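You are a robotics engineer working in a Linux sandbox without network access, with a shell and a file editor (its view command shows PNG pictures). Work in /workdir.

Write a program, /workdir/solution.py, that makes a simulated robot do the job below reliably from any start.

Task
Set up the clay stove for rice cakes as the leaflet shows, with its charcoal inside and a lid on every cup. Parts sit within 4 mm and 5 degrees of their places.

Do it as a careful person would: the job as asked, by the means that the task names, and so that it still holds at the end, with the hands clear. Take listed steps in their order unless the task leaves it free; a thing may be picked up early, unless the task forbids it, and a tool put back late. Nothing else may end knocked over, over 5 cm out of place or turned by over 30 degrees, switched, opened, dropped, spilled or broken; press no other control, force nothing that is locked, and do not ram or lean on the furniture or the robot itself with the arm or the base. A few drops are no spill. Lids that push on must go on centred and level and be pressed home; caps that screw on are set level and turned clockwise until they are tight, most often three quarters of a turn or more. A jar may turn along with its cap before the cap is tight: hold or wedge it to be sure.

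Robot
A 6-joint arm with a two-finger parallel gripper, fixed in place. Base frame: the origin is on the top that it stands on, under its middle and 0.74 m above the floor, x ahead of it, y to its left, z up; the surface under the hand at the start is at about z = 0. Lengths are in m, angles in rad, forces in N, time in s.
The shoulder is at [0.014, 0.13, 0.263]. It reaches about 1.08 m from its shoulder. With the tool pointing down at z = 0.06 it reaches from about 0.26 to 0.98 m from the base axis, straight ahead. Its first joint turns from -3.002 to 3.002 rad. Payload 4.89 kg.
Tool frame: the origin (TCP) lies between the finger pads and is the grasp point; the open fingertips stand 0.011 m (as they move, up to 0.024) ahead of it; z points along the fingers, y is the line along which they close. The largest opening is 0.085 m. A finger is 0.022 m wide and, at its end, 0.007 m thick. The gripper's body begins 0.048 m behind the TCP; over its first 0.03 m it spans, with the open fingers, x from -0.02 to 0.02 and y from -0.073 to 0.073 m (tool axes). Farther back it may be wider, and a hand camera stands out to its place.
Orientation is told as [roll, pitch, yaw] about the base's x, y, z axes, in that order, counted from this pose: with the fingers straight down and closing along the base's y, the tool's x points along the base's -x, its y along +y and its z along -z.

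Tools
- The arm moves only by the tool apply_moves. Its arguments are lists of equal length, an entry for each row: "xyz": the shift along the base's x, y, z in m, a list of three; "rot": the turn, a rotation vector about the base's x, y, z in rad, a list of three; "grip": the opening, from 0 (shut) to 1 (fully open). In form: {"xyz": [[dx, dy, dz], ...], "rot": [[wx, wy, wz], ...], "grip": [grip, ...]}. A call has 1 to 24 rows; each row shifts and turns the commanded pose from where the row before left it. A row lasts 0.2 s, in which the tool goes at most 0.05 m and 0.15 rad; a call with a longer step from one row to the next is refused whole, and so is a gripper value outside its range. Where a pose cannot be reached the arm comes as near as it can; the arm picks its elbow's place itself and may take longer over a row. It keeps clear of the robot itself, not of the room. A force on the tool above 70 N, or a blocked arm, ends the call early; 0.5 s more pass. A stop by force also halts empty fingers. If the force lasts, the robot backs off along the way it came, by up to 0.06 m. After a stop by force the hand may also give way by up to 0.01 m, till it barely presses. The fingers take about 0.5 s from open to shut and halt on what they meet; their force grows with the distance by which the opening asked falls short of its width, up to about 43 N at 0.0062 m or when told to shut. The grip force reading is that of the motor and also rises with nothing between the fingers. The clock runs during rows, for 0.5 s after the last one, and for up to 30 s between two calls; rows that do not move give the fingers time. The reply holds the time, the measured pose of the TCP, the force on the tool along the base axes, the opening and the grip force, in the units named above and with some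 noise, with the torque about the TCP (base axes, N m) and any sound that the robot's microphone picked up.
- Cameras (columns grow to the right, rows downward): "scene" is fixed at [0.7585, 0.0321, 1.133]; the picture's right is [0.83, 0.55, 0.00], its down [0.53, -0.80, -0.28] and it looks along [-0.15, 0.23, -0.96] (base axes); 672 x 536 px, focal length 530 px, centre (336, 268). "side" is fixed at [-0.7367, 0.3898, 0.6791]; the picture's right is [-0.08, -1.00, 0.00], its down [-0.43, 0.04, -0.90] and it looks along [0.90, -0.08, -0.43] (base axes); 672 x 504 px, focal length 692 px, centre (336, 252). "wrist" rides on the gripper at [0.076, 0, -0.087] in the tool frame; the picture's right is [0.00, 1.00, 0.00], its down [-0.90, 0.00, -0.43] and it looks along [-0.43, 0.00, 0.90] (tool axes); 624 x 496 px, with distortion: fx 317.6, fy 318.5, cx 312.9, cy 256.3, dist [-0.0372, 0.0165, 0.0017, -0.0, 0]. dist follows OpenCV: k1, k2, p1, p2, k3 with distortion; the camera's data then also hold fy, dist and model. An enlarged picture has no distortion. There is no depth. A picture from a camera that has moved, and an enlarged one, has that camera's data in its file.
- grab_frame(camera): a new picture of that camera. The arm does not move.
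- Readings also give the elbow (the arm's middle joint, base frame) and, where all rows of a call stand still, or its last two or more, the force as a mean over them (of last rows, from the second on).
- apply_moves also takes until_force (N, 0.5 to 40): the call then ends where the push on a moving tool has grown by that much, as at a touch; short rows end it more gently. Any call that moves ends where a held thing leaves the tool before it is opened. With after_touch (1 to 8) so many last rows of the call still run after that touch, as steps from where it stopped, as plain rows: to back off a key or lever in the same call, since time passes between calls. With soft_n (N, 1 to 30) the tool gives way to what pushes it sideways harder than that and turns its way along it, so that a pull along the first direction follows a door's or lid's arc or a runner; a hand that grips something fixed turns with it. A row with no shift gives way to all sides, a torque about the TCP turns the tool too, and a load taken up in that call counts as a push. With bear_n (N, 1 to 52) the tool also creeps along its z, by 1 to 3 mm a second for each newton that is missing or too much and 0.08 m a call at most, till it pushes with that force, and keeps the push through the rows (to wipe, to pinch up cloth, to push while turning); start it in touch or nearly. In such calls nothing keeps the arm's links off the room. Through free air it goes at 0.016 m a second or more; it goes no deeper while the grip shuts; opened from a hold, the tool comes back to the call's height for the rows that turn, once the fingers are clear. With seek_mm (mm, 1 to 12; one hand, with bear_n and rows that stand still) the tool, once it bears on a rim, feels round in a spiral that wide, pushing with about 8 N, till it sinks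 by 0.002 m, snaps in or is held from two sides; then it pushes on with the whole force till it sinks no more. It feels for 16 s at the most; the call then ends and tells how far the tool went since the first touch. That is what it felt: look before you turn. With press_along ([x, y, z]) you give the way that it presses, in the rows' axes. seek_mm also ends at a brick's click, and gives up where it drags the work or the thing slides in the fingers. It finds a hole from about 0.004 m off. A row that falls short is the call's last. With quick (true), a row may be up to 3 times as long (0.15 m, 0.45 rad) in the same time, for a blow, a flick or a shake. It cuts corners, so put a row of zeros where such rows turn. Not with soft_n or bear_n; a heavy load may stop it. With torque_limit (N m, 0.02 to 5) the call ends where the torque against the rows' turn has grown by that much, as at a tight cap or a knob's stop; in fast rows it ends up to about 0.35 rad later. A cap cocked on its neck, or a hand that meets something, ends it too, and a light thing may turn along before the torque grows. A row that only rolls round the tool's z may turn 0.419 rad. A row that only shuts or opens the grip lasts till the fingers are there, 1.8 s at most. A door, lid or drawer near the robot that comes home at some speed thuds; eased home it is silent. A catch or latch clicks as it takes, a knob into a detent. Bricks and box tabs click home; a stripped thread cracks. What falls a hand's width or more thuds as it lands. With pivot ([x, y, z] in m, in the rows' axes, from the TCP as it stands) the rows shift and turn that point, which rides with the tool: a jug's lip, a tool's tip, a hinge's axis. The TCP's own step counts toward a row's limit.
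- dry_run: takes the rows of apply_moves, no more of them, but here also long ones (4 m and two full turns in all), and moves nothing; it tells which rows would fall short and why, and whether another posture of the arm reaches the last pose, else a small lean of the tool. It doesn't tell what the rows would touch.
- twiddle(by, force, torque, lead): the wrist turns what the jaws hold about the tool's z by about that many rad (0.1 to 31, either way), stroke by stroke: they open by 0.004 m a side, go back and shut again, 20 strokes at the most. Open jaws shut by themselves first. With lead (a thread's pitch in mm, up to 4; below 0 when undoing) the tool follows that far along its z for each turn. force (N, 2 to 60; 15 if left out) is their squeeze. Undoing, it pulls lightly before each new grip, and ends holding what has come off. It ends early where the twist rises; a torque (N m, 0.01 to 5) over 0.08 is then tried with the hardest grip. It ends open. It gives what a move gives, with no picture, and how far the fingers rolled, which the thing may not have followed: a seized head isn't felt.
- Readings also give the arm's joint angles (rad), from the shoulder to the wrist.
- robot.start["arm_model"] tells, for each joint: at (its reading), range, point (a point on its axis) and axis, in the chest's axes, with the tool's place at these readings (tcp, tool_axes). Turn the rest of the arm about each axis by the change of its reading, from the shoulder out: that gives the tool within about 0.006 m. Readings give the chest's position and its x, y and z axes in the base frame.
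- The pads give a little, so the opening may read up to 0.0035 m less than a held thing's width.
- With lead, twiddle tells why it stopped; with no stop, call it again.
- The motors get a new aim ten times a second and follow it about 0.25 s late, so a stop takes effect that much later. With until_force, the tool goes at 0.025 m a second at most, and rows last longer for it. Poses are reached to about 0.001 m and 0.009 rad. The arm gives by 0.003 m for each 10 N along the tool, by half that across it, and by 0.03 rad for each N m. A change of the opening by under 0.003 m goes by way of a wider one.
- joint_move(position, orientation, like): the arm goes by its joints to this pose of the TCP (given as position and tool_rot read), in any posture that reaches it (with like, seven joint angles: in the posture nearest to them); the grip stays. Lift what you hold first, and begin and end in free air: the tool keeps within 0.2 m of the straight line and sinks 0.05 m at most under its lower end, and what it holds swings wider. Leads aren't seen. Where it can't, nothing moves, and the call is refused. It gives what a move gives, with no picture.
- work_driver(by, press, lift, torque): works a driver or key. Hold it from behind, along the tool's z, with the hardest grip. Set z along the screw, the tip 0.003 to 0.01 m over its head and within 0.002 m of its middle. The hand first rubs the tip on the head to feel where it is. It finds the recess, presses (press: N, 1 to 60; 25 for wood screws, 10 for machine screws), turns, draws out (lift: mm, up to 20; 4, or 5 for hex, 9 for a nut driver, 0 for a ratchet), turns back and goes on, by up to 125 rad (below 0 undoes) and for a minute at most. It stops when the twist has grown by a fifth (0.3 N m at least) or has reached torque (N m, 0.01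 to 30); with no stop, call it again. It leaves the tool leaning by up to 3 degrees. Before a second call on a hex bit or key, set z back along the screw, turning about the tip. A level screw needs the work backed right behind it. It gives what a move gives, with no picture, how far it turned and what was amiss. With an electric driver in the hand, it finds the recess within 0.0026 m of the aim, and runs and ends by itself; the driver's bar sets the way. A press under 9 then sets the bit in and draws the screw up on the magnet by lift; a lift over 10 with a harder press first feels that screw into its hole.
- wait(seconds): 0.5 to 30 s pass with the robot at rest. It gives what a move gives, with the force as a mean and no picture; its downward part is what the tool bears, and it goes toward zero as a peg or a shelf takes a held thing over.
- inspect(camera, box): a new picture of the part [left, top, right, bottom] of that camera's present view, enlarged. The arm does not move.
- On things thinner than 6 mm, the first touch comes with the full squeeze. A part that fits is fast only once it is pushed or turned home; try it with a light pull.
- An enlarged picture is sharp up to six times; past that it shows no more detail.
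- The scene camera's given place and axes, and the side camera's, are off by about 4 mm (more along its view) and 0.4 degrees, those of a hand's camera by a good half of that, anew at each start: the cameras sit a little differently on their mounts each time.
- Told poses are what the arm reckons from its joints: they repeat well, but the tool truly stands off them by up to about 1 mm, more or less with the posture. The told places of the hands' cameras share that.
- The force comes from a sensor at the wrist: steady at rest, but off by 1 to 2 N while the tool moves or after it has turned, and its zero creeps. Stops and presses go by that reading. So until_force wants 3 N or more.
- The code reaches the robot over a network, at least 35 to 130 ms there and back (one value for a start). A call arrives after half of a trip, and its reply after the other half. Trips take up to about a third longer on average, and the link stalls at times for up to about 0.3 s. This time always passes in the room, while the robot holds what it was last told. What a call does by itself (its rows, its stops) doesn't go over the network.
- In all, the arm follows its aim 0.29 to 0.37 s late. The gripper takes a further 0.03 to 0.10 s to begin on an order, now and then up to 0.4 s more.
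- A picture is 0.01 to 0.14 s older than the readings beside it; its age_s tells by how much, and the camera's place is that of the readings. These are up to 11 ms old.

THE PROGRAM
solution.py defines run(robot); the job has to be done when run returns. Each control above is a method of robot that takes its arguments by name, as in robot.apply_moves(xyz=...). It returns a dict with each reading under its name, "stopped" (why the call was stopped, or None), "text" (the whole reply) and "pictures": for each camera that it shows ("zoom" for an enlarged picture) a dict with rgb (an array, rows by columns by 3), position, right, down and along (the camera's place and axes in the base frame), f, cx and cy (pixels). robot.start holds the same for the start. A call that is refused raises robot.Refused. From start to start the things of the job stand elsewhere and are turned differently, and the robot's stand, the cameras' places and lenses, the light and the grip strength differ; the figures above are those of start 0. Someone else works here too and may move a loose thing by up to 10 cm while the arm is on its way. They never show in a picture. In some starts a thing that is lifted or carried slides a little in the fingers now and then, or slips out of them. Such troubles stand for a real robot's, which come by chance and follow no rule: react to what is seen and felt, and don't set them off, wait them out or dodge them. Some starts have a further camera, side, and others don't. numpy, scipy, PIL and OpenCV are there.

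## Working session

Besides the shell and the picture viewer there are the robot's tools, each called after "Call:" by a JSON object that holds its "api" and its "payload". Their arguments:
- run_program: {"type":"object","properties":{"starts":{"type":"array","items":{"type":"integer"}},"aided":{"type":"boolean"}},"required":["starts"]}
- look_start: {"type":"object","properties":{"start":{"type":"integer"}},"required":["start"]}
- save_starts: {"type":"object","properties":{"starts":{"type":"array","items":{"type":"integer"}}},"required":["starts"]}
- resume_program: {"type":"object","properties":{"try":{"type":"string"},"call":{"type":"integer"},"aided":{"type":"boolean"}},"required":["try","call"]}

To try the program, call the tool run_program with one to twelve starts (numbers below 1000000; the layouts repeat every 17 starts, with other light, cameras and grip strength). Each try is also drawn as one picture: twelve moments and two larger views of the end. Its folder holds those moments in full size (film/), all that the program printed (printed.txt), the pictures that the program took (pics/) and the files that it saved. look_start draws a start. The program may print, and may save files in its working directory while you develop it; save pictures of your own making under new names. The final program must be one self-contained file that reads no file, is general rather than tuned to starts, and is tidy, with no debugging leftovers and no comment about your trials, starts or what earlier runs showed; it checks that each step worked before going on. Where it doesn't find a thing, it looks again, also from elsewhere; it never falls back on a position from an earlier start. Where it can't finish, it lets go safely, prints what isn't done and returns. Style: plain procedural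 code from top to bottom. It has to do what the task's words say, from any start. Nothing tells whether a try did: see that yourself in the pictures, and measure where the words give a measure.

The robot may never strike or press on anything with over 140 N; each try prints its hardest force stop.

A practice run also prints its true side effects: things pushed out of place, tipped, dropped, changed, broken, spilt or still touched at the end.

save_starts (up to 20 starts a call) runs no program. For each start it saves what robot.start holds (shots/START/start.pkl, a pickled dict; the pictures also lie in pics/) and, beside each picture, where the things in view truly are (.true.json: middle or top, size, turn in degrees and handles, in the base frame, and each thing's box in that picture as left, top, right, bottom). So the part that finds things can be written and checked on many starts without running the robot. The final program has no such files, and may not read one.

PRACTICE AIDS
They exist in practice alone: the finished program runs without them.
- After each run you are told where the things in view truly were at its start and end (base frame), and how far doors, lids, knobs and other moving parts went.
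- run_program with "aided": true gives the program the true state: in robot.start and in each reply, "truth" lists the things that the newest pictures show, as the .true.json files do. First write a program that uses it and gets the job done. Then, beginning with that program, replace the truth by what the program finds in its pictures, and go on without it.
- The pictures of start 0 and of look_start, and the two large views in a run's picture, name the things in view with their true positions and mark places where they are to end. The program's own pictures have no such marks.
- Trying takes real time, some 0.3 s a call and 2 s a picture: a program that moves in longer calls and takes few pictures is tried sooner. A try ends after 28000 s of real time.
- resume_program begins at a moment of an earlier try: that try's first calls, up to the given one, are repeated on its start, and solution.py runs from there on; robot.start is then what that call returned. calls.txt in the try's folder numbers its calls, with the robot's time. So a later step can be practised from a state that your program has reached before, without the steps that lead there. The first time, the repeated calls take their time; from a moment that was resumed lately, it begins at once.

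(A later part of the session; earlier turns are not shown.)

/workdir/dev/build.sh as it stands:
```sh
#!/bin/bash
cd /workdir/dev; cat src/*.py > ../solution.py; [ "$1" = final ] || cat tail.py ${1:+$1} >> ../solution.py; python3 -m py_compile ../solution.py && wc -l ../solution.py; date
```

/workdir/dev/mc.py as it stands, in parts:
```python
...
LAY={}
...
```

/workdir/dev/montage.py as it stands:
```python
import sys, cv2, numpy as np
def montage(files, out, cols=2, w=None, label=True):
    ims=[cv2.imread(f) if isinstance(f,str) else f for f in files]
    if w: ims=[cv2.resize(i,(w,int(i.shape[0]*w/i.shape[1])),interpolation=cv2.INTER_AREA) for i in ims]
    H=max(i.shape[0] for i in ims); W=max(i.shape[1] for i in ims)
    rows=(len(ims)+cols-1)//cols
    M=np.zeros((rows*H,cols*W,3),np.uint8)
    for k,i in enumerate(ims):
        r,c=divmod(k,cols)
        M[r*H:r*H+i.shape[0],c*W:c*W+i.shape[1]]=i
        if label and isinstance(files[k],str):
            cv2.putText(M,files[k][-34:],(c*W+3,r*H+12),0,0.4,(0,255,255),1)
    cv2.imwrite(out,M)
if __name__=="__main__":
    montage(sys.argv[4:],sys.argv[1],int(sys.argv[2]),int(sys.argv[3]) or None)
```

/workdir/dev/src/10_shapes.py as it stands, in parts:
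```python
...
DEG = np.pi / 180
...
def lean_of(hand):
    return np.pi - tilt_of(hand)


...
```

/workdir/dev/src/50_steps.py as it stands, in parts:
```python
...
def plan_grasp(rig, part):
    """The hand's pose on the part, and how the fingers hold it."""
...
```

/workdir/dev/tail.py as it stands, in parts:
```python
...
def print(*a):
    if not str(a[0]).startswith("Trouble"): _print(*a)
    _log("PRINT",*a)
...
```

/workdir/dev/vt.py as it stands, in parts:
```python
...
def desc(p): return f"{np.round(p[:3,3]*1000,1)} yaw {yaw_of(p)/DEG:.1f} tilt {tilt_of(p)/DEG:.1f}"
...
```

```bash
cd /workdir/dev; sed -n 1,420p src/50_steps.py
```

```text
# ---------------------------------------------------------------- taking

def usual_grasps(part):
    """Grasps with which the part can go straight into its place, as (cost, hand)."""
    kind = KINDS[part.kind]
    if part.kind == "plate":
        grips = [(turn, 0, 0.036 if turn % 72 else -0.036) for turn in range(0, 360, 36)]
    elif part.kind == "door":
        grips = [(turn, lean, 0) for turn in (90, 270) for lean in (-7, -17, -27)]
    else:
        leans = (0, 6, -6, 12, -12, 17, -17, 22, -22, 27, -27, 32, -32, 37, -37, 44)
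        grips = [(turn, lean, 0) for turn in range(0, 360, 10) for lean in leans]
    for (turn, lean, aside), higher in product(np.array(grips) * (DEG, DEG, 1), (0, 3)):
        tips = (kind.band[0] + higher) * MM + 0.01 * abs(np.sin(lean))
        middle = (tips + kind.band[1] * MM) / 2
        pads = part.pose @ frame(yaw=turn) @ frame((0, aside, middle), pitch=lean) @ FINGERS_DOWN
        yield 4 * abs(lean) + 2 * higher, backed(pads, fingertip(kind.width * MM) - (middle - tips) / np.cos(lean))


def other_grasps(part, width, height, aside, yaws, slope, most):
    """Grasps by one of the other holds, as (cost, hand): the cheapest leave most room to turn the part upright."""
    floor = max(0, points_of(part)[:, 2].min())
    for yaw, side, lean in product(yaws, (0, np.pi), np.arange(-most, most + 1, 6) * DEG):
        across = frame((0, 0, height * MM), yaw * DEG, roll=slope * DEG) @ frame((0, aside * MM, 0), side, lean)
        pads = part.pose @ across @ FINGERS_DOWN
        if lean_of(pads) < 62 * DEG and abs(pads[2, 1]) < 0.6:
            hand = backed(pads, fingertip(width * MM) - 0.008)
            lacking = max(0, floor + 0.0015 - hand_balls(hand, width * MM)[:32, 2].min())
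            slant = abs(wrapped(lean, np.pi if KINDS[part.kind].reversible else TURN))
            for rise in np.arange(lacking, 0.01, 0.004):
                yield 4 * slant + 5 * abs(pads[2, 1]) + 250 * (rise - lacking), raised(hand, rise)


def plan_grasp(rig, part):
    """The hand's pose on the part, and how the fingers hold it."""
    kind, tubes, middle = KINDS[part.kind], obstacles(rig, part), middle_of(part)
    holds = [(other_grasps(part, *hold), hold[0], hold[0] + 12) for hold in HOLDS[part.kind]]
    usual = usual_grasps(part) if tilt_of(part.pose) < 50 * DEG else []
    for grasps, width, opening in [(usual, kind.width, kind.opening)] + holds:
        options = [(cost + lean_of(hand) + abs(wrapped(yaw_of(hand @ FINGERS_DOWN) - bearing(rig, middle)[1])) / 2
                    + hiding(rig, backed(hand, LOOK_BACK), middle, tubes), hand)
                   for cost, hand in grasps if lean_of(hand) < 66 * DEG
                   and clearance(rig, hand_balls(hand, width * MM)[:32], tubes, from_above=False) > MM]
        for gap in (opening * MM, (width + 6) * MM):
            with suppress(Trouble):
                hand = choose(rig, options, gap, lambda hand: backed(hand, LOOK_BACK), but=part)
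                fit_to_place = grasps is usual or (part.kind == "door" and width == kind.width)
                return hand, Record(width=width * MM, opening=gap, usual=fit_to_place)
    raise Trouble(f"the fingers cannot get at the {part.kind}")


def take(rig, part):
    """Looks at the part from close by till it is where it was expected, then grips it."""
    kind = KINDS[part.kind]
    for _ in range(6):
        if kind.ways and not part.measured:
            locate(rig, part)
        (grasp, rig.grip), expected = plan_grasp(rig, part), part.pose
        travel(rig, backed(grasp, LOOK_BACK), rig.grip.opening)
        update_places(rig, look(rig))
        if shifted(part, expected) > 0.03:
            continue
        if not measure(rig, part):
            search(rig, part)
        elif shifted(part, expected) < 0.007:
            break
    else:
        raise Trouble(f"the {part.kind} does not keep still")
    grasp, expected = part.pose @ inverse(expected) @ grasp, part.pose
    if standing(part):
        move(rig, backed(grasp, (kind.height - kind.band[0] + 10) * MM))
    if feel(rig, grasp, 5, slow=0.003) and np.linalg.norm((rig.aim - grasp)[:3, 3]) > 0.002:
        raise Trouble(f"the fingers met something on their way to the {part.kind}")
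    if standing(part) and (not measure(rig, part) or shifted(part, expected) > 0.004):
        raise Trouble(f"the {part.kind} has been moved")
    set_fingers(rig, 0.0)
    if not holding(rig):
        set_fingers(rig, rig.grip.opening)
        raise Trouble(f"the fingers missed the {part.kind}")
    rig.load, rig.held, part.in_holder = part, inverse(hand_of(rig.reading)) @ part.pose, False


def way_out(rig):
    """The rise and the level shift that bring the hand and its load from under what overhangs them."""
    tubes = obstacles(rig)
    balls = np.vstack([hand_balls(rig.aim, rig.grip.width), as_balls(points_of(rig.load)[::3])])
    shifts = np.vstack([[0, 0]] + [circle_of(16, length) for length in (0.012, 0.025, 0.04, 0.06)])
    options = []
    for rise, shift in product((0.009, 0.02, 0.035, 0.06), shifts):
        rooms = [clearance(rig, balls + [*(share * shift), rise, 0], tubes, from_above=share == 1)
                 for share in (0, 0.5, 1)]
        cost = 20 * sum(max(0, 0.005 - room) for room in rooms) + rise + np.linalg.norm(shift)
        options.append((cost, rise, shift))
        if cost < 0.02:
            break
    return cheapest(options)[0][1:]


def lift_clear(rig):
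    rise, shift = way_out(rig)
    if shift.any():
        move(rig, raised(rig.aim, rise))
        if feel(rig, frame((*shift, 0)) @ rig.aim, 8):
            raise Trouble(f"the {rig.load.kind} is caught on something")


def check_load(rig):
    """Measures how the load sits in the fingers now."""
    part, kind = rig.load, KINDS[rig.load.kind]
    if not holding(rig):
        raise Trouble(f"the {part.kind} has slipped out")
    view = look_at(rig, middle_of(part, rig.aim @ rig.held), (max(kind.radius, kind.height / 2) + 14) * MM)
    pads = frame(carried(view.hand, (0, 0, fingertip(view.gap) - 0.006)), yaw_of(view.hand))
    for slide, droop in ((7, 8), (12, 25)):
        spans = (slide * MM, 2 * MM, slide * MM, droop / 3 * DEG, droop * DEG, 3 * DEG if kind.ways else 0)
        pose, backing = fit([view], kind.shape, view.hand @ rig.held, spans, pads)
        if backing > 0.6:
            rig.held = inverse(view.hand) @ pose
            return
    raise Trouble(f"the {part.kind} does not sit in the fingers as it did")


# ---------------------------------------------------------------- putting

def let_go(rig):
    part = rig.load
    part.pose, part.measured = hand_of(rig.reading) @ rig.held, False
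    set_fingers(rig, rig.grip.opening)
    rig.load = None
    move(rig, backed(rig.aim, LOOK_BACK))


def hand_for(rig, target, yaw):
    """The hand's pose that holds the load on the target, with the hand's yaw as near to this one as may be."""
    ways = KINDS[rig.load.kind].ways
    turn = wrapped(yaw - yaw_of(target @ inverse(rig.held) @ FINGERS_DOWN))
    if ways:
        turn -= wrapped(turn, TURN / ways)
    return target @ frame(yaw=turn) @ inverse(rig.held)


def put(rig, target):
    """Carries the load over the target, lowers it till it rests there and lets go."""
    part, kind = rig.load, KINDS[rig.load.kind]
    yaw, depth = hand_angles(rig, rig.aim)[0], (kind.sink + 8) * MM
    hands = [hand_for(rig, target, yaw + turn) for turn in np.arange(kind.ways or 36) * TURN / (kind.ways or 36)]
    if part.kind == "door":
        hands = [max(hands, key=lambda hand: apart(backed(hand, 0.1), rig.stove))]
    hand = choose(rig, [(abs(hand_angles(rig, hand)[0] - yaw) / 2, hand) for hand in hands],
                  rig.grip.opening, lambda hand: raised(hand, depth))
    yaw = hand_angles(rig, hand)[0]
    travel(rig, raised(hand, depth + 0.01))
    for x, y in ((0, 0), (0, -0.8), (0, 0.8), (1.2, 0), (-1.2, 0), (0, -1.6), (0, 1.6)):
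        check_load(rig)
        hand = hand_for(rig, target @ frame((x * MM, y * MM, 0)), yaw)
        move(rig, raised(hand, depth))
        touched = feel(rig, raised(hand, -0.005), 4, slow=0.008)
        short = rig.reading["position"][2] - hand[2, 3]
        if touched and short < 0.002:
            let_go(rig)
            return
        move(rig, raised(hand, depth + 0.004))
    raise Trouble(f"the {part.kind} does not go down into its place")


def free_spots(rig, radius):
    """The clearest places on the table near the hand, as (cost, xy)."""
    tubes, rated = stove_leeway(rig, obstacles(rig)) + [0, 0, 0, 0, 0, 1], []
    for xy in GRID[::9, ::9].reshape(-1, 2):
        if 0.34 < bearing(rig, xy)[0] < 0.8 and inside_table(rig, xy) > radius + 0.06:
            room, leeway = (clearance(rig, np.array([[*xy, 0, 0]]), some) - radius for some in (tubes[:-1], tubes))
            if room > 0.005:
                crowding = (max(0, 0.06 - room) / 0.025) ** 2 + 20 * max(0, -leeway)
                rated.append((3 * np.linalg.norm(xy - rig.aim[:2, 3]) + crowding + 0.1 / inside_table(rig, xy), xy))
    return cheapest(rated)[:24:2]


def park(rig):
    """Sets the load down on the table, as nearly upright as the hand can turn it."""
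    part, options = rig.load, []
    yaw, pitch, roll = hand_angles(rig, inverse(rig.held))
    if not rig.grip.usual:
        pitch, roll = 0, 0
    spots = free_spots(rig, size_of(part))
    for turn, tip in product(range(-180, 180, 30), range(-60, 61, 5)):
        hand = frame((0, 0, 0), yaw_of(rig.aim @ FINGERS_DOWN) + turn * DEG, pitch + tip * DEG, roll) @ FINGERS_DOWN
        pose = hand @ rig.held
        tilt = min(tilt_of(pose), np.pi - tilt_of(pose)) if KINDS[part.kind].reversible else tilt_of(pose)
        foot = np.append(middle_of(part, pose)[:2], points_of(part, pose)[:, 2].min())
        if lean_of(hand) < 62 * DEG:
            options += [(cost + 12 * tilt + lean_of(hand) + abs(turn) / 120, frame(np.append(xy, 0) - foot) @ hand)
                        for cost, xy in spots]
    hand = choose(rig, options, rig.grip.opening, lambda hand: raised(hand, 0.025))
    travel(rig, raised(hand, 0.025))
    for _ in range(3):
        if rig.aim[2, 3] > hand[2, 3] + 0.002:
            feel(rig, raised(hand, -0.005), 4, slow=0.008)
    let_go(rig)
    part.pose = frame(middle_of(part) * [1, 1, 0], yaw_of(part.pose))


# ---------------------------------------------------------------- the job

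def make_places():
    """The leaflet's places in its order. Each lies on another one or on the stove, at a height above the table."""
    def place(name, kind, on, x, y, height):
        return Record(name=name, kind=kind, on=on, offset=frame((x * MM, y * MM, 0)), height=height * MM,
                      part=None, tries=0)

    grate = place("the grate", "grate", None, 0, 0, 50)
    charcoal = place("the charcoal", "charcoal", grate, 0, 0, 59.8)
    door = place("the door", "door", None, 0, -134.4, 12)
    plate = place("the cup plate", "plate", None, 0, 0, 125)
    cups = [place(f"cup {k + 1}", "cup", plate, *hole, 121.8) for k, hole in enumerate(CUP_HOLES)]
    lids = [place(f"lid {k + 1}", "lid", cup, 0, 0, 140) for k, cup in enumerate(cups)]
    return [grate, charcoal, door, plate, *cups, *lids]


def target_of(rig, place):
    base = place.on.part.pose if place.on else rig.mouth if place.kind == "door" else rig.stove
    return level(base @ place.offset, place.height)


def check_seat(rig, place, part, from_here):
    """Measures the part in the place, from more sides if it seems amiss, and notes whether it sits right."""
    kind, target = KINDS[place.kind], target_of(rig, place)
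    shape = PLATE_RIM if part.kind == "plate" else kind.shape[kind.shape[:, 2] > (kind.sink - 0.5) * MM]
    spans = spans_of(5, 4, 1 if part.kind == "door" else 6, 6 if kind.ways else 0)
    top, views = carried(target, (0, 0, 0.7 * kind.height * MM)), []
    for turn in (0, 0.6, -0.6):
        if views or not from_here:
            hover(rig, top, look_height(part), turn + (facing_mouth(rig, top) if part.kind == "door" else 0))
        views.append(look_at(rig, top, (kind.radius + 16) * MM))
        pose, backing = fit(views, shape, target, spans)
        twist = abs(wrapped(yaw_of(pose) - yaw_of(target))) if kind.ways else 0
        part.measured = backing > 0.55
        part.pose = pose if part.measured else target
        part.placed = (part.measured and np.linalg.norm(middle_of(part) - middle_of(part, target)) < 0.003
                       and max(tilt_of(pose), twist) < 3.5 * DEG)
        if part.placed:
            break
    place.part, part.seat = part if part.placed else None, inverse(rig.stove) @ part.pose


def covered(rig, places, place, part):
    """Whether another part hides the part in this place: one that belongs there, or one that has fallen on it."""
    above = [other for other in places if other.on is place or (other.kind, place.kind) == ("plate", "charcoal")]
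    return any(other.part for other in above) or any(
        np.linalg.norm(middle_of(other) - middle_of(part)) < size_of(other) + size_of(part) + 0.01
        for other in fallen_parts(rig) if other is not part)


def review(rig, places):
    """Looks again at the stove and at all on it that can be seen, also at a part that has slipped into a place."""
    measure_stove(rig)
    for place in places:
        if place.on is None or place.on.part:
            target = target_of(rig, place)
            there = [part for part in rig.parts if part.kind == place.kind and not part.placed
                     and np.linalg.norm(middle_of(part) - middle_of(part, target)) < 0.005]
            for part in [place.part] if place.part else there[:1]:
                if not covered(rig, places, place, part):
                    check_seat(rig, place, part, from_here=False)


def install(rig, place):
    """Brings a part to the place. One that is badly held for that is first stood on the table and taken anew."""
    loose = [part for part in rig.parts if part.kind == place.kind and not part.placed]
    if not loose:
        raise Trouble(f"no {place.kind} is left to take")
    part = min(loose, key=lambda part: (part.tries // 2, standing(part), bearing(rig, part.pose[:3, 3])[0]))
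    part.tries += 1
    for _ in range(5):
        take(rig, part)
        lift_clear(rig)
        if rig.grip.usual and lean_of(inverse(rig.held)) < KINDS[place.kind].lean * DEG:
            put(rig, target_of(rig, place))
            check_seat(rig, place, part, from_here=True)
            break
        park(rig)
    if not part.placed:
        raise Trouble("it does not sit right")


def free_hand(rig):
    """Sets down what the hand still holds, or opens it and draws it back. Returns the part that it has lost."""
    part = rig.load
    if part and holding(rig):
        park(rig)
        return None
    if part:
        part.pose, part.measured, rig.load = rig.aim @ rig.held, False, None
        set_fingers(rig, rig.grip.opening)
    move(rig, backed(rig.aim, 0.04))
    return part


def assemble(rig, places):
    """Fills the places in their order. After each mishap, and at the end, it reviews what is done."""
    upset = False
    while not all(place.part for place in places):
        place = next(place for place in places if not place.part)
        place.tries += 1
        if place.tries > 15:
            raise Trouble(f"{place.name} does not get into its place")
        try:
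            if upset:
                lost = free_hand(rig)
                if lost:
                    search(rig, lost)
            else:
                install(rig, place)
            if upset or all(other.part for other in places):
                review(rig, places)
            upset = False
        except Trouble as trouble:
            print(f"Trouble with {place.name}: {trouble}.")
            upset = not upset or rig.load is not None


def withdraw(rig):
    """Leaves nothing in the hand, and the hand well above everything."""
    try:
        if rig.load:
            free_hand(rig)
    except Trouble:
        if rig.load and holding(rig):
            feel(rig, raised(rig.aim, -rig.aim[2, 3]), 4)
            let_go(rig)
    distance, direction = bearing(rig, rig.aim[:3, 3])
    xy = rig.shoulder[:2] + np.clip(distance, 0.4, 0.6) * np.array([np.cos(direction), np.sin(direction)])
    travel(rig, frame((*xy, 0.36), direction) @ FINGERS_DOWN, OPEN)


def run(robot):
    rig, places = make_rig(robot), make_places()
    try:
        survey(rig)
        calibrate(rig)
        measure_stove(rig)
        assemble(rig, places)
    except (Trouble, robot.Refused) as trouble:
        print(f"Stopping: {trouble}.")
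    try:
        withdraw(rig)
    except (Trouble, robot.Refused) as trouble:
        print(f"The hand could not be drawn back: {trouble}.")
    missing = [place.name for place in places if not place.part]
    print("Not in place: " + ", ".join(missing) + "." if missing else "The stove is set up.")
```

```bash
cd /workdir/dev; sed -n '421,$p' src/50_steps.py; cat mc.py
```

```text
from vt import *
import vt,re,copy,collections,multiprocessing as mp
vt.in_reach=lambda rig,*h:True
LAY={}
for folder in sorted(glob.glob('/workdir/runs/0[01][089]_*')):
    try: L=open(folder+'/log.txt').read(); start=pickle.load(open(folder+'/start.pkl','rb'))
    except Exception: continue
    def g(p): m=re.search(p+r'(\[.*?\]) yaw (\S+)',L); return frame(np.array(eval(m[1]))*[MM,MM,0],float(m[2])*DEG)
    rig=make_rig(Record(start=start)); find_table(rig); rig.robot=rig.reading=None; rig.stove=g(r'STOVE_RIM s=\S+ '); rig.leaflet=g('leaflet '); rig.holder=raised(g(r'DOOR_IN_HOLDER s=0.[6-9]\S+ '),.008)
    rig.parts=[Record(kind=k,pose=rig.holder if k=='door' else g(r'PLATE s=\S+ ') if k=='plate' else frame((x*MM,y*MM,0)),placed=False,in_holder=k=='door') for k,x,y in eval(L.splitlines()[1].split('] ',1)[1])]
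    LAY[int(folder.split('start')[-1])%17]=rig
def foot(p):
    if p.kind=='door': return carried(p.pose,np.array([(x,y,0) for x in range(-40,41,10) for y in (-20,0,20)]+[(x,0,46) for x in(-31,31)]+[(x,0,66) for x in(-15,15)])*MM)
    return points_of(p)
def gaps(rig,p):
    P=foot(p); Q=carried(inverse(rig.stove),P)
    d=[(np.hypot(Q[:,0],Q[:,1])-.085-.25*Q[:,2]).min(),np.maximum(abs(Q[:,0])-.041,abs(Q[:,1]+.1)-.047).min()]
    return min(d)
def ok(rig,moved,M):
    if moved is None: return all(gaps(rig,p)>M for p in rig.parts) and carried(inverse(rig.leaflet),rig.stove[:3,3])[1]<-.085-M
    P=foot(moved); Q=carried(inverse(rig.leaflet),P)
    if gaps(rig,moved)<M or np.maximum(abs(Q[:,0])-.213,-Q[:,1]).min()<M or inside_table(rig,moved.pose[:2,3])<size_of(moved): return False
    for o in rig.parts:
        if o is moved: continue
        a,b=(moved,o) if o.kind!='door' else (o,moved)
        if np.linalg.norm(foot(a)[:,:2]-b.pose[:2,3],axis=1).min()<KINDS[b.kind].radius*MM+M or apart(a,b)<KINDS[a.kind].radius*MM: return False
    return True
def trial(args):
    seed,what=args; d=np.random.default_rng(seed); k=list(LAY)[seed%len(LAY)]
    for _ in range(200):
        rig=copy.deepcopy(LAY[k]); a=d.uniform(0,TURN); s=frame((*(d.uniform(.04,.1)*np.array([np.cos(a),np.sin(a)])),0)); moved=None
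        if what=='stove': rig.stove=s@rig.stove
        else:
            c=[p for p in rig.parts if p.kind==what]; moved=c[d.integers(len(c))]; moved.pose=s@moved.pose
            if what=='door': rig.holder=moved.pose
        if ok(rig,moved,.006): break
    else: return what,seed,['nomove']
    out=[]; snap=copy.deepcopy(rig)
    rig.mouth=rig.stove
    for place in make_places():
        loose=sorted([p for p in rig.parts if p.kind==place.kind and not p.placed],key=lambda p:bearing(rig,p.pose[:3,3])[0])
        for part in loose:
            near=(part is moved or apart(part.pose,moved.pose)<size_of(moved)+size_of(part)+.04) if moved else apart(part.pose,rig.stove)<.16+size_of(part)
            if not near: break
            try: hand,grip=plan_grasp(rig,part)
            except Trouble: continue
            rig.aim,rig.grip,rig.load=hand,grip,part; rise,shift=way_out(rig); tubes=obstacles(rig)
            balls=np.vstack([hand_balls(hand,grip.width),as_balls(points_of(part))])
            room=min(clearance(rig,balls+[*(t*shift),rise,0],tubes,t==1) for t in (0,.25,.5,.75,1)); rig.load=None
            if room<-0.001: out.append(f'tight {part.kind}|{room*1000:.0f} rise {rise} {shift*1000} at {carried(inverse(rig.stove),part.pose[:3,3])*1000}')
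            if not grip.usual: out.append(f'other {part.kind} {grip.width*1000:.0f}')
            elif lean_of(hand)>KINDS[part.kind].lean*DEG: out.append('regrip '+part.kind)
            break
        else: out.append(f'FAIL {part.kind}|{part.pose[:2,3]*1000} in stove {desc(inverse(rig.stove)@part.pose)}')
        part.pose,part.placed,place.part=target_of(rig,place),True,part
        if place.kind=='door':
            try: choose(rig,[(0,part.pose@inverse(part.pose)@h) for c,h in usual_grasps(part)],.044,lambda h:raised(h,.048),but=part)
            except Trouble: out.append('FAIL putdoor|')
    return what,seed,out
if __name__=='__main__':
    jobs=[(s,w) for w,n in dict(stove=170,grate=51,charcoal=51,door=85,plate=34,cup=85,lid=85).items() for s in range(n)]
    with mp.Pool() as P: R=P.map(trial,jobs,4)
    for w in dict.fromkeys(w for _,w in jobs):
        print(w,sum(r[0]==w for r in R),dict(collections.Counter(o.split('|')[0] for r in R if r[0]==w for o in r[2])))
    for r in R:
        for o in r[2]:
            if '|' in o: print(r[0],r[1],o)
```

```bash
cd /workdir/dev; sed -i 's/apart(a,b)<KINDS/apart(a.pose,b.pose)<KINDS/' mc.py; ./build.sh; cat vt.py | head -50; cat tail.py; time OMP_NUM_THREADS=1 OPENBLAS_NUM_THREADS=1 timeout 570 python3 mc.py 2>&1 | tail -70
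```

```text
1654 ../solution.py
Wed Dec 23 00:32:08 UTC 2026
import glob,pickle,json,time,sys
exec(''.join(open(f).read() for f in sorted(glob.glob('/workdir/dev/src/*.py'))))
sys.path.insert(0,'/workdir/dev')
from montage import montage
np.set_printoptions(precision=2,suppress=True,linewidth=200)
def overlay(view,shape,pose,txt=''):
    im=(255*(view.rgb[:,:,::-1]/255)**0.75).astype(np.uint8).copy()
    pts,n=outline(view,shape,pose)
    if len(pts):
        P=carried(pose,pts); d=edge_distances(view,P,n)
        for u,k in zip(project(view,P),d): cv2.circle(im,(int(round(u[0]*8)),int(round(u[1]*8))),10,(255,255,0) if k<2.1 else (255,0,255),-1,cv2.LINE_AA,3)
    cv2.putText(im,txt,(3,16),0,0.55,(0,255,255),1); return im
def desc(p): return f"{np.round(p[:3,3]*1000,1)} yaw {yaw_of(p)/DEG:.1f} tilt {tilt_of(p)/DEG:.1f}"
def load_run(folder):
    """rig + list of (call, view) of a run's pictures"""
    from PIL import Image
    start=pickle.load(open(folder+'/start.pkl','rb')); calls=pickle.load(open(folder+'/calls.pkl','rb'))
    rig=make_rig(Record(start=start)); files=sorted(f for f in glob.glob(folder+'/pics/*.png') if '/000_' not in f)
    out=[];k=0
    for i,(n,a,r) in enumerate(calls):
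        if 'position' in r: rig.reading=r
        for c,p in r.get('pictures',{}).items():
            p=dict(p); p['rgb']=np.array(Image.open(files[k]).convert('RGB')); out.append((i+1,c,p,rig.reading,files[k])); k+=1
    return rig,out
def load_fits(folder,want=lambda f:True,name='fits'):
    from PIL import Image
    files=sorted((f for f in glob.glob(folder+'/pics/*.png') if '/000_' not in f),key=lambda f:int(f.split('/')[-1].split('_')[0]))
    out=[];cache={}
    for f in pickle.load(open(folder+f'/{name}.pkl','rb')):
        if not want(f): continue
        vs=[]
        for v in f.get('views') or [f['view']]:
            n=v['n']
            if n not in cache: cache[n]=Record(rgb=np.array(Image.open(files[n]).convert('RGB'),np.float32),edges=None,colours=None,**v)
            vs.append(cache[n])
        f['views']=vs; f['view']=vs[0]; f['run']=folder.split('/')[-1]; out.append(f)
    return out
def outline_idx(view,shape,pose):
    rows = posed(shape, pose)
    points, along, one, other = (rows[:, k:k + 3] for k in (0, 3, 6, 9))
    sight = unit(view.camera[:3, 3] - points)
    first, second = (one * sight).sum(1) > 0.03, (other * sight).sum(1) > 0.03
    side = unit(np.cross(along, sight))
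    side *= np.sign((side * (one + other)).sum(1))[:, None]
    off=np.where((first != second)[:, None], side, unit(one + other))
    return points + rows[:, 12:13] * off, off


# ======================= development logging (not part of the program)
import pickle as _pk, traceback as _tb, sys as _sys, os as _os, time as _time
_RIG=[None]; _FITS=[]; _CALLS=[0]; _PICS=[0]; _ANY=[]
def _d(p): return f"{np.round(p[:3,3]*1000,1).tolist()} yaw {yaw_of(p)/DEG:.1f} tilt {tilt_of(p)/DEG:.1f}"
def _h(p): return f"{np.round(p[:3,3]*1000,1).tolist()} ypr {np.round(Rotation.from_matrix((p@FINGERS_DOWN)[:3,:3]).as_euler('ZYX')/DEG,1).tolist()}"
_LOG=open("log.txt","w")
_print=print
def _log(*a): _print(f"[{_CALLS[0]} {_RIG[0].reading['clock'] if _RIG[0] else 0}]",*a,file=_LOG,flush=True)
def print(*a):
    if not str(a[0]).startswith("Trouble"): _print(*a)
    _log("PRINT",*a)
def _overlay(view,shape,pose,txt):
    im=(255*(view.rgb[:,:,::-1]/255)**0.75).astype(np.uint8).copy()
    pts,n=outline(view,shape,pose)
    if len(pts):
        P=carried(pose,pts); d=edge_distances(view,P,n)
        for u,k in zip(project(view,P),d): cv2.circle(im,(int(round(u[0]*8)),int(round(u[1]*8))),12,(255,255,0) if k<2.1 else (255,0,255),-1,cv2.LINE_AA,3)
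    cv2.putText(im,txt,(3,480),0,0.7,(0,255,255),2); return cv2.resize(im,(624,496))
def _name(shape): return next((k for k,v in globals().items() if v is shape and k.isupper()),None) or next((k.upper()+"_SEAT" for k,v in KINDS.items() if (v.shape[:,:3]==shape[0,:3]).all(1).any()),"?")
def _report(views,shape,guess,pose,s,who):
    nm=_name(shape)
    _log(f"  fit {who} {nm} s={s:.2f} {_d(pose)} d={np.round((pose-guess)[:3,3]*1000,1).tolist()}")
    cv2.imwrite(f"f{_CALLS[0]:03d}_{who}_{nm}.jpg",np.hstack([_overlay(v,shape,pose,f"{_CALLS[0]} {who} {s:.2f}") for v in views]),[1,80])
def _slim(views): return [{x:y for x,y in vars(v).items() if x not in("rgb","edges","colours")} for v in views]
_fit=fit; _PEND=[]
def fit(views,shape,guess,*a,**k):
    pose,s=_fit(views,shape,guess,*a,**k); f=_sys._getframe(1)
    while f.f_code.co_name[0]=="<": f=f.f_back
    who=f.f_code.co_name
    if who!="fits_anyhow":
        _FITS.append(dict(call=_CALLS[0],who=who,views=_slim(views),shape=_name(shape),rows=shape,guess=guess,a=a,k=k,pose=pose,s=s))
        _PEND.append((views,shape,guess,pose,s,who))
        if who not in("measure","measure_top"): _flush()
    return pose,s
def _flush():
    if _PEND: _report(*max(_PEND,key=lambda f:f[4])); _PEND.clear()
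_mv=make_view
def make_view(picture,*a,**k):
    v=_mv(picture,*a,**k); v.n=picture.get("_n"); return v
def _wrap(name,after):
    f=globals()[name]
    def g(*a,**k):
        r=f(*a,**k); _flush(); after(r,*a,**k); return r
    globals()[name]=g
def _state(rig): return _pk.dumps({k:v for k,v in vars(rig).items() if k not in("robot",)})
def _any(r,views,part,spot,reach):
    _ANY.append(dict(call=_CALLS[0],views=_slim(views),kind=part.kind,spot=spot,reach=reach,fits=r,rig=_state(_RIG[0]),index=[p is part for p in _RIG[0].parts].index(True)))
    _log("  ANY",np.round(spot*1000).tolist(),reach,[round(s,2) for _,s in r]); _report(views,KINDS[part.kind].shape,frame(spot),*best_of(r),"anyhow")
def _rd(rig): r=rig.reading; return f"F{r['ft_force']} gap {r['finger_gap']} ff {r['finger_force']}"
_wrap("fits_anyhow",_any)
_wrap("make_rig",lambda r,*a:_RIG.__setitem__(0,r))
_wrap("survey",lambda r,rig:(_log("stove",_d(rig.stove),"leaflet",rig.leaflet is not None and _d(rig.leaflet)),_log([(p.kind,*np.round(p.pose[:2,3]*1000).astype(int).tolist()) for p in rig.parts])))
_wrap("calibrate",lambda r,rig:_log("calib",np.round(rig.told_offset*1000,2),np.round(rig.mount_error*1000,2)))
_wrap("take",lambda r,rig,part,*a:_log("TOOK",part.kind,"" if rig.grip.usual else "FALLEN",_h(rig.aim),_rd(rig)))
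_wrap("check_load",lambda r,rig:_log("  held",_d(FINGERS_DOWN@rig.held),_rd(rig)))
_wrap("park",lambda r,rig:_log("PARKED",_h(rig.aim)))
_wrap("feel",lambda r,rig,*a,**k:_log("  lower",r,_h(hand_of(rig.reading)),"load at "+_d(hand_of(rig.reading)@rig.held) if rig.load else "",_rd(rig)))
_wrap("check_seat",lambda r,rig,pl,part,**k:_log("SEATED" if pl.part else "NOT SEATED",pl.name,_d(inverse(target_of(rig,pl))@part.pose)))
_pg=plan_grasp
def plan_grasp(rig,part):
    try: return _pg(rig,part)
    except Trouble:
        _pk.dump((_state(rig),[p is part for p in rig.parts].index(True)),open(f"nograsp{_CALLS[0]}.pkl","wb")); raise
class _Proxy:
    def __init__(s,r): s._r=r; s.start=r.start; s.Refused=r.Refused; s.calls=[]
    def __getattr__(s,n):
        f=getattr(s._r,n)
        def g(**k):
            _flush(); r=f(**k); _CALLS[0]+=1
            for p in r.get("pictures",{}).values(): p["_n"]=_PICS[0]; _PICS[0]+=1
            s.calls.append((n,k,{a:({c:{x:y for x,y in p.items() if x!="rgb"} for c,p in b.items()} if a=="pictures" else b) for a,b in r.items()}))
            if r.get("stopped") and "as much as was asked" not in r["stopped"] or "heard" in r["text"]: _log("!!",n,r.get("position"),r.get("ft_force"),[l[:90] for l in r["text"].split("\n") if "heard" in l or "stopped" in l])
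            return r
        return g
_run=run
def run(robot):
    p=_Proxy(robot)
    try: _run(p)
    except Exception: print(_tb.format_exc())
    _log("cpu",round(_time.process_time()))
    for n,o in dict(fits=_FITS,calls=p.calls,start=robot.start,any=_ANY).items(): _pk.dump(o,open(n+".pkl","wb"))
stove 170 {'regrip door': 1, 'regrip cup': 1}
grate 51 {'regrip grate': 30, 'tight grate': 3, 'FAIL grate': 3}
charcoal 51 {'regrip grate': 2, 'regrip charcoal': 5, 'tight charcoal': 1}
door 85 {'regrip grate': 1}
plate 34 {'regrip grate': 1}
cup 85 {}
lid 85 {'FAIL lid': 3, 'regrip lid': 1}
grate 21 tight grate|-3 rise 0.009 [ 0. 60.] at [-404.17 -225.66    0.  ]
grate 23 FAIL grate|[ 86.92 111.33] in stove [-442.8 -217.     0. ] yaw 3.4 tilt 0.0
grate 25 tight grate|-8 rise 0.009 [ 0. 60.] at [-405.9  -210.81    0.  ]
grate 38 tight grate|-5 rise 0.009 [ 0. 60.] at [-433.36 -228.56    0.  ]
grate 39 FAIL grate|[134.64  85.22] in stove [-386.4 -255.8    0. ] yaw -0.6 tilt 0.0
grate 40 FAIL grate|[103.72 104.05] in stove [-425.6 -223.3    0. ] yaw 3.4 tilt 0.0
charcoal 45 tight charcoal|-11 rise 0.009 [15.31 36.96] at [-394.74 -147.42    0.  ]
lid 16 FAIL lid|[984.75 572.22] in stove [474.  203.4   0. ] yaw -2.4 tilt 0.0
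lid 24 FAIL lid|[977.51 571.04] in stove [453.4 250.8   0. ] yaw -2.1 tilt 0.0
lid 82 FAIL lid|[991.28 522.65] in stove [465.6 164.2   0. ] yaw -2.4 tilt 0.0
real	3m56.856s
user	7m31.016s
sys	0m0.418s
```

```bash
cd /workdir/dev; cat > t9.py <<'E'
from mc import *
for k,rig in LAY.items():
    s=f"{k} stove {desc(rig.stove)} "
    for kind in ('grate','charcoal','door','plate'):
        p=next(p for p in rig.parts if p.kind==kind); t=time.time(); h,g=plan_grasp(rig,p)
        s+=f"| {kind} {p.pose[:2,3]*1000} lean {lean_of(h)/DEG:.0f} {time.time()-t:.1f}s"
    print(s)
    print('    ',[(p.kind[0],*np.round(p.pose[:2,3]*1000).astype(int).tolist()) for p in rig.parts if p.kind in('cup','lid')])
print(rig.shoulder, rig.table.reshape(-1,2).min(0), rig.table.reshape(-1,2).max(0))
E
OMP_NUM_THREADS=1 python3 t9.py; ls /workdir/runs
```

```text
0 stove [527.3 353.4   0. ] yaw 2.0 tilt 0.0 | grate [144. 194.] lean 22 0.6s| charcoal [261. 209.] lean 0 0.4s| door [463.6 136.4] lean 7 0.0s| plate [211.2 412.2] lean 0 0.0s
     [('c', 708, 272), ('c', 891, 290), ('c', 804, 203), ('c', 903, 164), ('c', 744, 116), ('c', 639, 65), ('l', 705, 377), ('l', 705, 458), ('l', 804, 464), ('l', 804, 377), ('l', 894, 377), ('l', 864, 560)]
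1 stove [525.8 309.5   0. ] yaw 0.8 tilt 0.0 | grate [ 87. 227.] lean 17 0.7s| charcoal [258. 197.] lean 6 0.5s| door [421.6 121.4] lean 7 0.0s| plate [219.8 385.8] lean 0 0.0s
     [('c', 699, 278), ('c', 933, 146), ('c', 906, 263), ('c', 798, 284), ('c', 801, 98), ('c', 705, 158), ('l', 720, 374), ('l', 717, 467), ('l', 807, 374), ('l', 804, 461), ('l', 900, 374), ('l', 909, 542)]
2 stove [543.9 276.7   0. ] yaw -3.7 tilt 0.0 | grate [126. 209.] lean 17 0.6s| charcoal [267. 203.] lean 6 0.5s| door [358.6 137. ] lean 7 0.0s| plate [260.6 367.6] lean 0 0.0s
     [('c', 720, 290), ('c', 813, 290), ('c', 723, 200), ('c', 798, 194), ('c', 810, 95), ('c', 945, 194), ('l', 723, 377), ('l', 705, 467), ('l', 813, 377), ('l', 795, 473), ('l', 900, 377), ('l', 837, 557)]
3 stove [524.3 364.3   0. ] yaw 0.6 tilt 0.0 | grate [126. 227.] lean 17 0.6s| charcoal [330. 161.] lean 0 0.4s| door [479.4 128.7] lean 7 0.0s| plate [235.6 381.9] lean 0 0.0s
     [('c', 699, 272), ('c', 708, 176), ('c', 924, 287), ('c', 804, 182), ('c', 801, 284), ('c', 951, 194), ('l', 708, 380), ('l', 699, 470), ('l', 900, 377), ('l', 810, 377), ('l', 810, 491), ('l', 921, 491)]
4 stove [532.  347.8   0. ] yaw -2.1 tilt 0.0 | grate [105. 212.] lean 17 0.6s| charcoal [339. 137.] lean 0 0.4s| door [459.9  87.3] lean 7 0.0s| plate [253.4 358.3] lean 0 0.0s
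     [('c', 714, 221), ('c', 807, 275), ('c', 627, 83), ('c', 927, 284), ('c', 729, 122), ('c', 873, 170), ('l', 807, 368), ('l', 807, 458), ('l', 714, 464), ('l', 717, 368), ('l', 897, 368), ('l', 834, 569)]
6 stove [518.3 345.1   0. ] yaw 0.6 tilt 0.0 | grate [207.  86.] lean 32 0.7s| charcoal [237. 194.] lean 12 0.6s| door [350.6 191.1] lean 7 0.0s| plate [215.2 385.4] lean 0 0.0s
     [('c', 705, 218), ('c', 795, 272), ('c', 762, 128), ('c', 903, 248), ('c', 903, 116), ('c', 666, 89), ('l', 726, 464), ('l', 708, 380), ('l', 813, 470), ('l', 810, 380), ('l', 900, 377), ('l', 885, 581)]
9 stove [541.8 301.7   0. ] yaw -3.4 tilt 0.0 | grate [114. 185.] lean 27 0.6s| charcoal [303.  77.] lean 12 0.6s| door [438.1  94.8] lean 7 0.0s| plate [233.3 369.9] lean 0 0.0s
     [('c', 717, 278), ('c', 810, 278), ('c', 645, 83), ('c', 777, 185), ('c', 786, 77), ('c', 927, 245), ('l', 720, 368), ('l', 720, 455), ('l', 807, 440), ('l', 798, 359), ('l', 930, 497), ('l', 897, 365)]
10 stove [533.6 303.8   0. ] yaw 2.1 tilt 0.0 | grate [ 84. 242.] lean 12 0.6s| charcoal [309. 104.] lean 6 0.6s| door [406. 103.] lean 7 0.0s| plate [198.7 402. ] lean 0 0.0s
     [('c', 720, 284), ('c', 810, 284), ('c', 792, 134), ('c', 900, 173), ('c', 672, 92), ('c', 945, 269), ('l', 708, 374), ('l', 720, 461), ('l', 807, 377), ('l', 897, 371), ('l', 807, 461), ('l', 891, 554)]
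11 stove [539.9 335.5   0. ] yaw -1.1 tilt 0.0 | grate [120. 227.] lean 17 0.6s| charcoal [255. 188.] lean 6 0.5s| door [388.5  99.1] lean 7 0.0s| plate [218.3 380.7] lean 0 0.0s
     [('c', 717, 284), ('c', 807, 284), ('c', 783, 179), ('c', 876, 110), ('c', 660, 83), ('c', 939, 230), ('l', 720, 368), ('l', 804, 461), ('l', 711, 461), ('l', 804, 371), ('l', 894, 371), ('l', 936, 467)]
12 stove [540.7 294.8   0. ] yaw 0.2 tilt 0.0 | grate [108. 287.] lean 0 0.4s| charcoal [234. 191.] lean 12 0.6s| door [357.6 152.5] lean 7 0.0s| plate [268.6 371.9] lean 0 0.0s
     [('c', 813, 287), ('c', 714, 239), ('c', 711, 116), ('c', 816, 200), ('c', 912, 251), ('c', 912, 104), ('l', 672, 473), ('l', 813, 377), ('l', 720, 383), ('l', 903, 377), ('l', 795, 473), ('l', 897, 476)]
13 stove [532.8 334.1   0. ] yaw 0.3 tilt 0.0 | grate [132. 230.] lean 12 0.6s| charcoal [303. 155.] lean 6 0.5s| door [422.9 100.5] lean 7 0.0s| plate [276.3 365.6] lean 0 0.0s
     [('c', 717, 287), ('c', 666, 113), ('c', 885, 167), ('c', 810, 287), ('c', 789, 191), ('c', 948, 245), ('l', 720, 374), ('l', 711, 461), ('l', 804, 377), ('l', 810, 470), ('l', 900, 374), ('l', 900, 491)]
14 stove [541.5 311.4   0. ] yaw 2.9 tilt 0.0 | grate [ 87. 260.] lean 12 0.6s| charcoal [219. 176.] lean 17 0.7s| door [436.5  98.9] lean 7 0.0s| plate [286.8 366.3] lean 0 0.0s
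     [('c', 723, 284), ('c', 813, 284), ('c', 933, 194), ('c', 750, 188), ('c', 837, 74), ('c', 690, 98), ('l', 723, 371), ('l', 726, 461), ('l', 810, 374), ('l', 804, 458), ('l', 900, 371), ('l', 900, 512)]
15 stove [536.1 362.1   0. ] yaw 4.8 tilt 0.0 | grate [ 87. 221.] lean 17 0.7s| charcoal [339. 125.] lean 0 0.4s| door [471.8 154.5] lean 7 0.0s| plate [252.  390.8] lean 0 0.0s
     [('c', 720, 284), ('c', 810, 272), ('c', 864, 131), ('c', 648, 98), ('c', 759, 146), ('c', 948, 266), ('l', 717, 458), ('l', 720, 377), ('l', 813, 383), ('l', 813, 473), ('l', 903, 383), ('l', 897, 503)]
16 stove [528.2 297.4   0. ] yaw 4.3 tilt 0.0 | grate [ 78. 233.] lean 17 0.7s| charcoal [324. 203.] lean 0 0.4s| door [471.9 112.9] lean 7 0.0s| plate [235.1 380.5] lean 0 0.0s
     [('c', 804, 278), ('c', 912, 185), ('c', 795, 104), ('c', 921, 290), ('c', 711, 275), ('c', 708, 194), ('l', 702, 383), ('l', 714, 467), ('l', 807, 467), ('l', 789, 377), ('l', 888, 377), ('l', 903, 476)]
5 stove [533.  339.1   0. ] yaw 2.4 tilt 0.0 | grate [138. 203.] lean 17 0.6s| charcoal [333.  98.] lean 6 0.6s| door [425.6 124.1] lean 7 0.0s| plate [188.8 396. ] lean 0 0.0s
     [('c', 714, 260), ('c', 807, 290), ('c', 909, 284), ('c', 936, 173), ('c', 615, 137), ('c', 774, 122), ('l', 717, 380), ('l', 717, 467), ('l', 807, 467), ('l', 804, 377), ('l', 897, 380), ('l', 900, 524)]
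7 stove [536.1 268.1   0. ] yaw 0.0 tilt 0.0 | grate [123. 230.] lean 12 0.6s| charcoal [273. 212.] lean 0 0.5s| door [365.1 128.9] lean 7 0.0s| plate [222.9 387.9] lean 0 0.0s
     [('c', 711, 281), ('c', 612, 74), ('c', 801, 272), ('c', 783, 188), ('c', 927, 287), ('c', 864, 101), ('l', 711, 371), ('l', 681, 455), ('l', 810, 374), ('l', 900, 374), ('l', 906, 542), ('l', 810, 536)]
8 stove [519.7 349.2   0. ] yaw 2.4 tilt 0.0 | grate [102. 272.] lean 6 0.5s| charcoal [357. 203.] lean 0 0.5s| door [478.4  85.4] lean 7 0.0s| plate [267.1 359.9] lean 0 0.0s
     [('c', 714, 266), ('c', 660, 143), ('c', 927, 272), ('c', 810, 224), ('c', 927, 167), ('c', 744, 92), ('l', 723, 464), ('l', 717, 371), ('l', 810, 461), ('l', 810, 371), ('l', 900, 371), ('l', 900, 548)]
[ 0.06 -0.    0.26] [-0.12 -0.13] [1.17 0.73]
002_start0
003_start0
004_start0
005_start0
007_start0
008_start0
009_start1
009_start2
009_start3
009_start4
009_start6
009_start9
010_start10
010_start11
010_start12
010_start13
010_start14
010_start15
010_start16
010_start17
010_start18
010_start5
010_start7
010_start8
011_start19
011_start20
011_start21
011_start22
012_start20
012_start21
012_start23
012_start24
012_start25
012_start26
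013_start12
013_start3
013_start8
014_start12
014_start2
014_start3
014_start8
```

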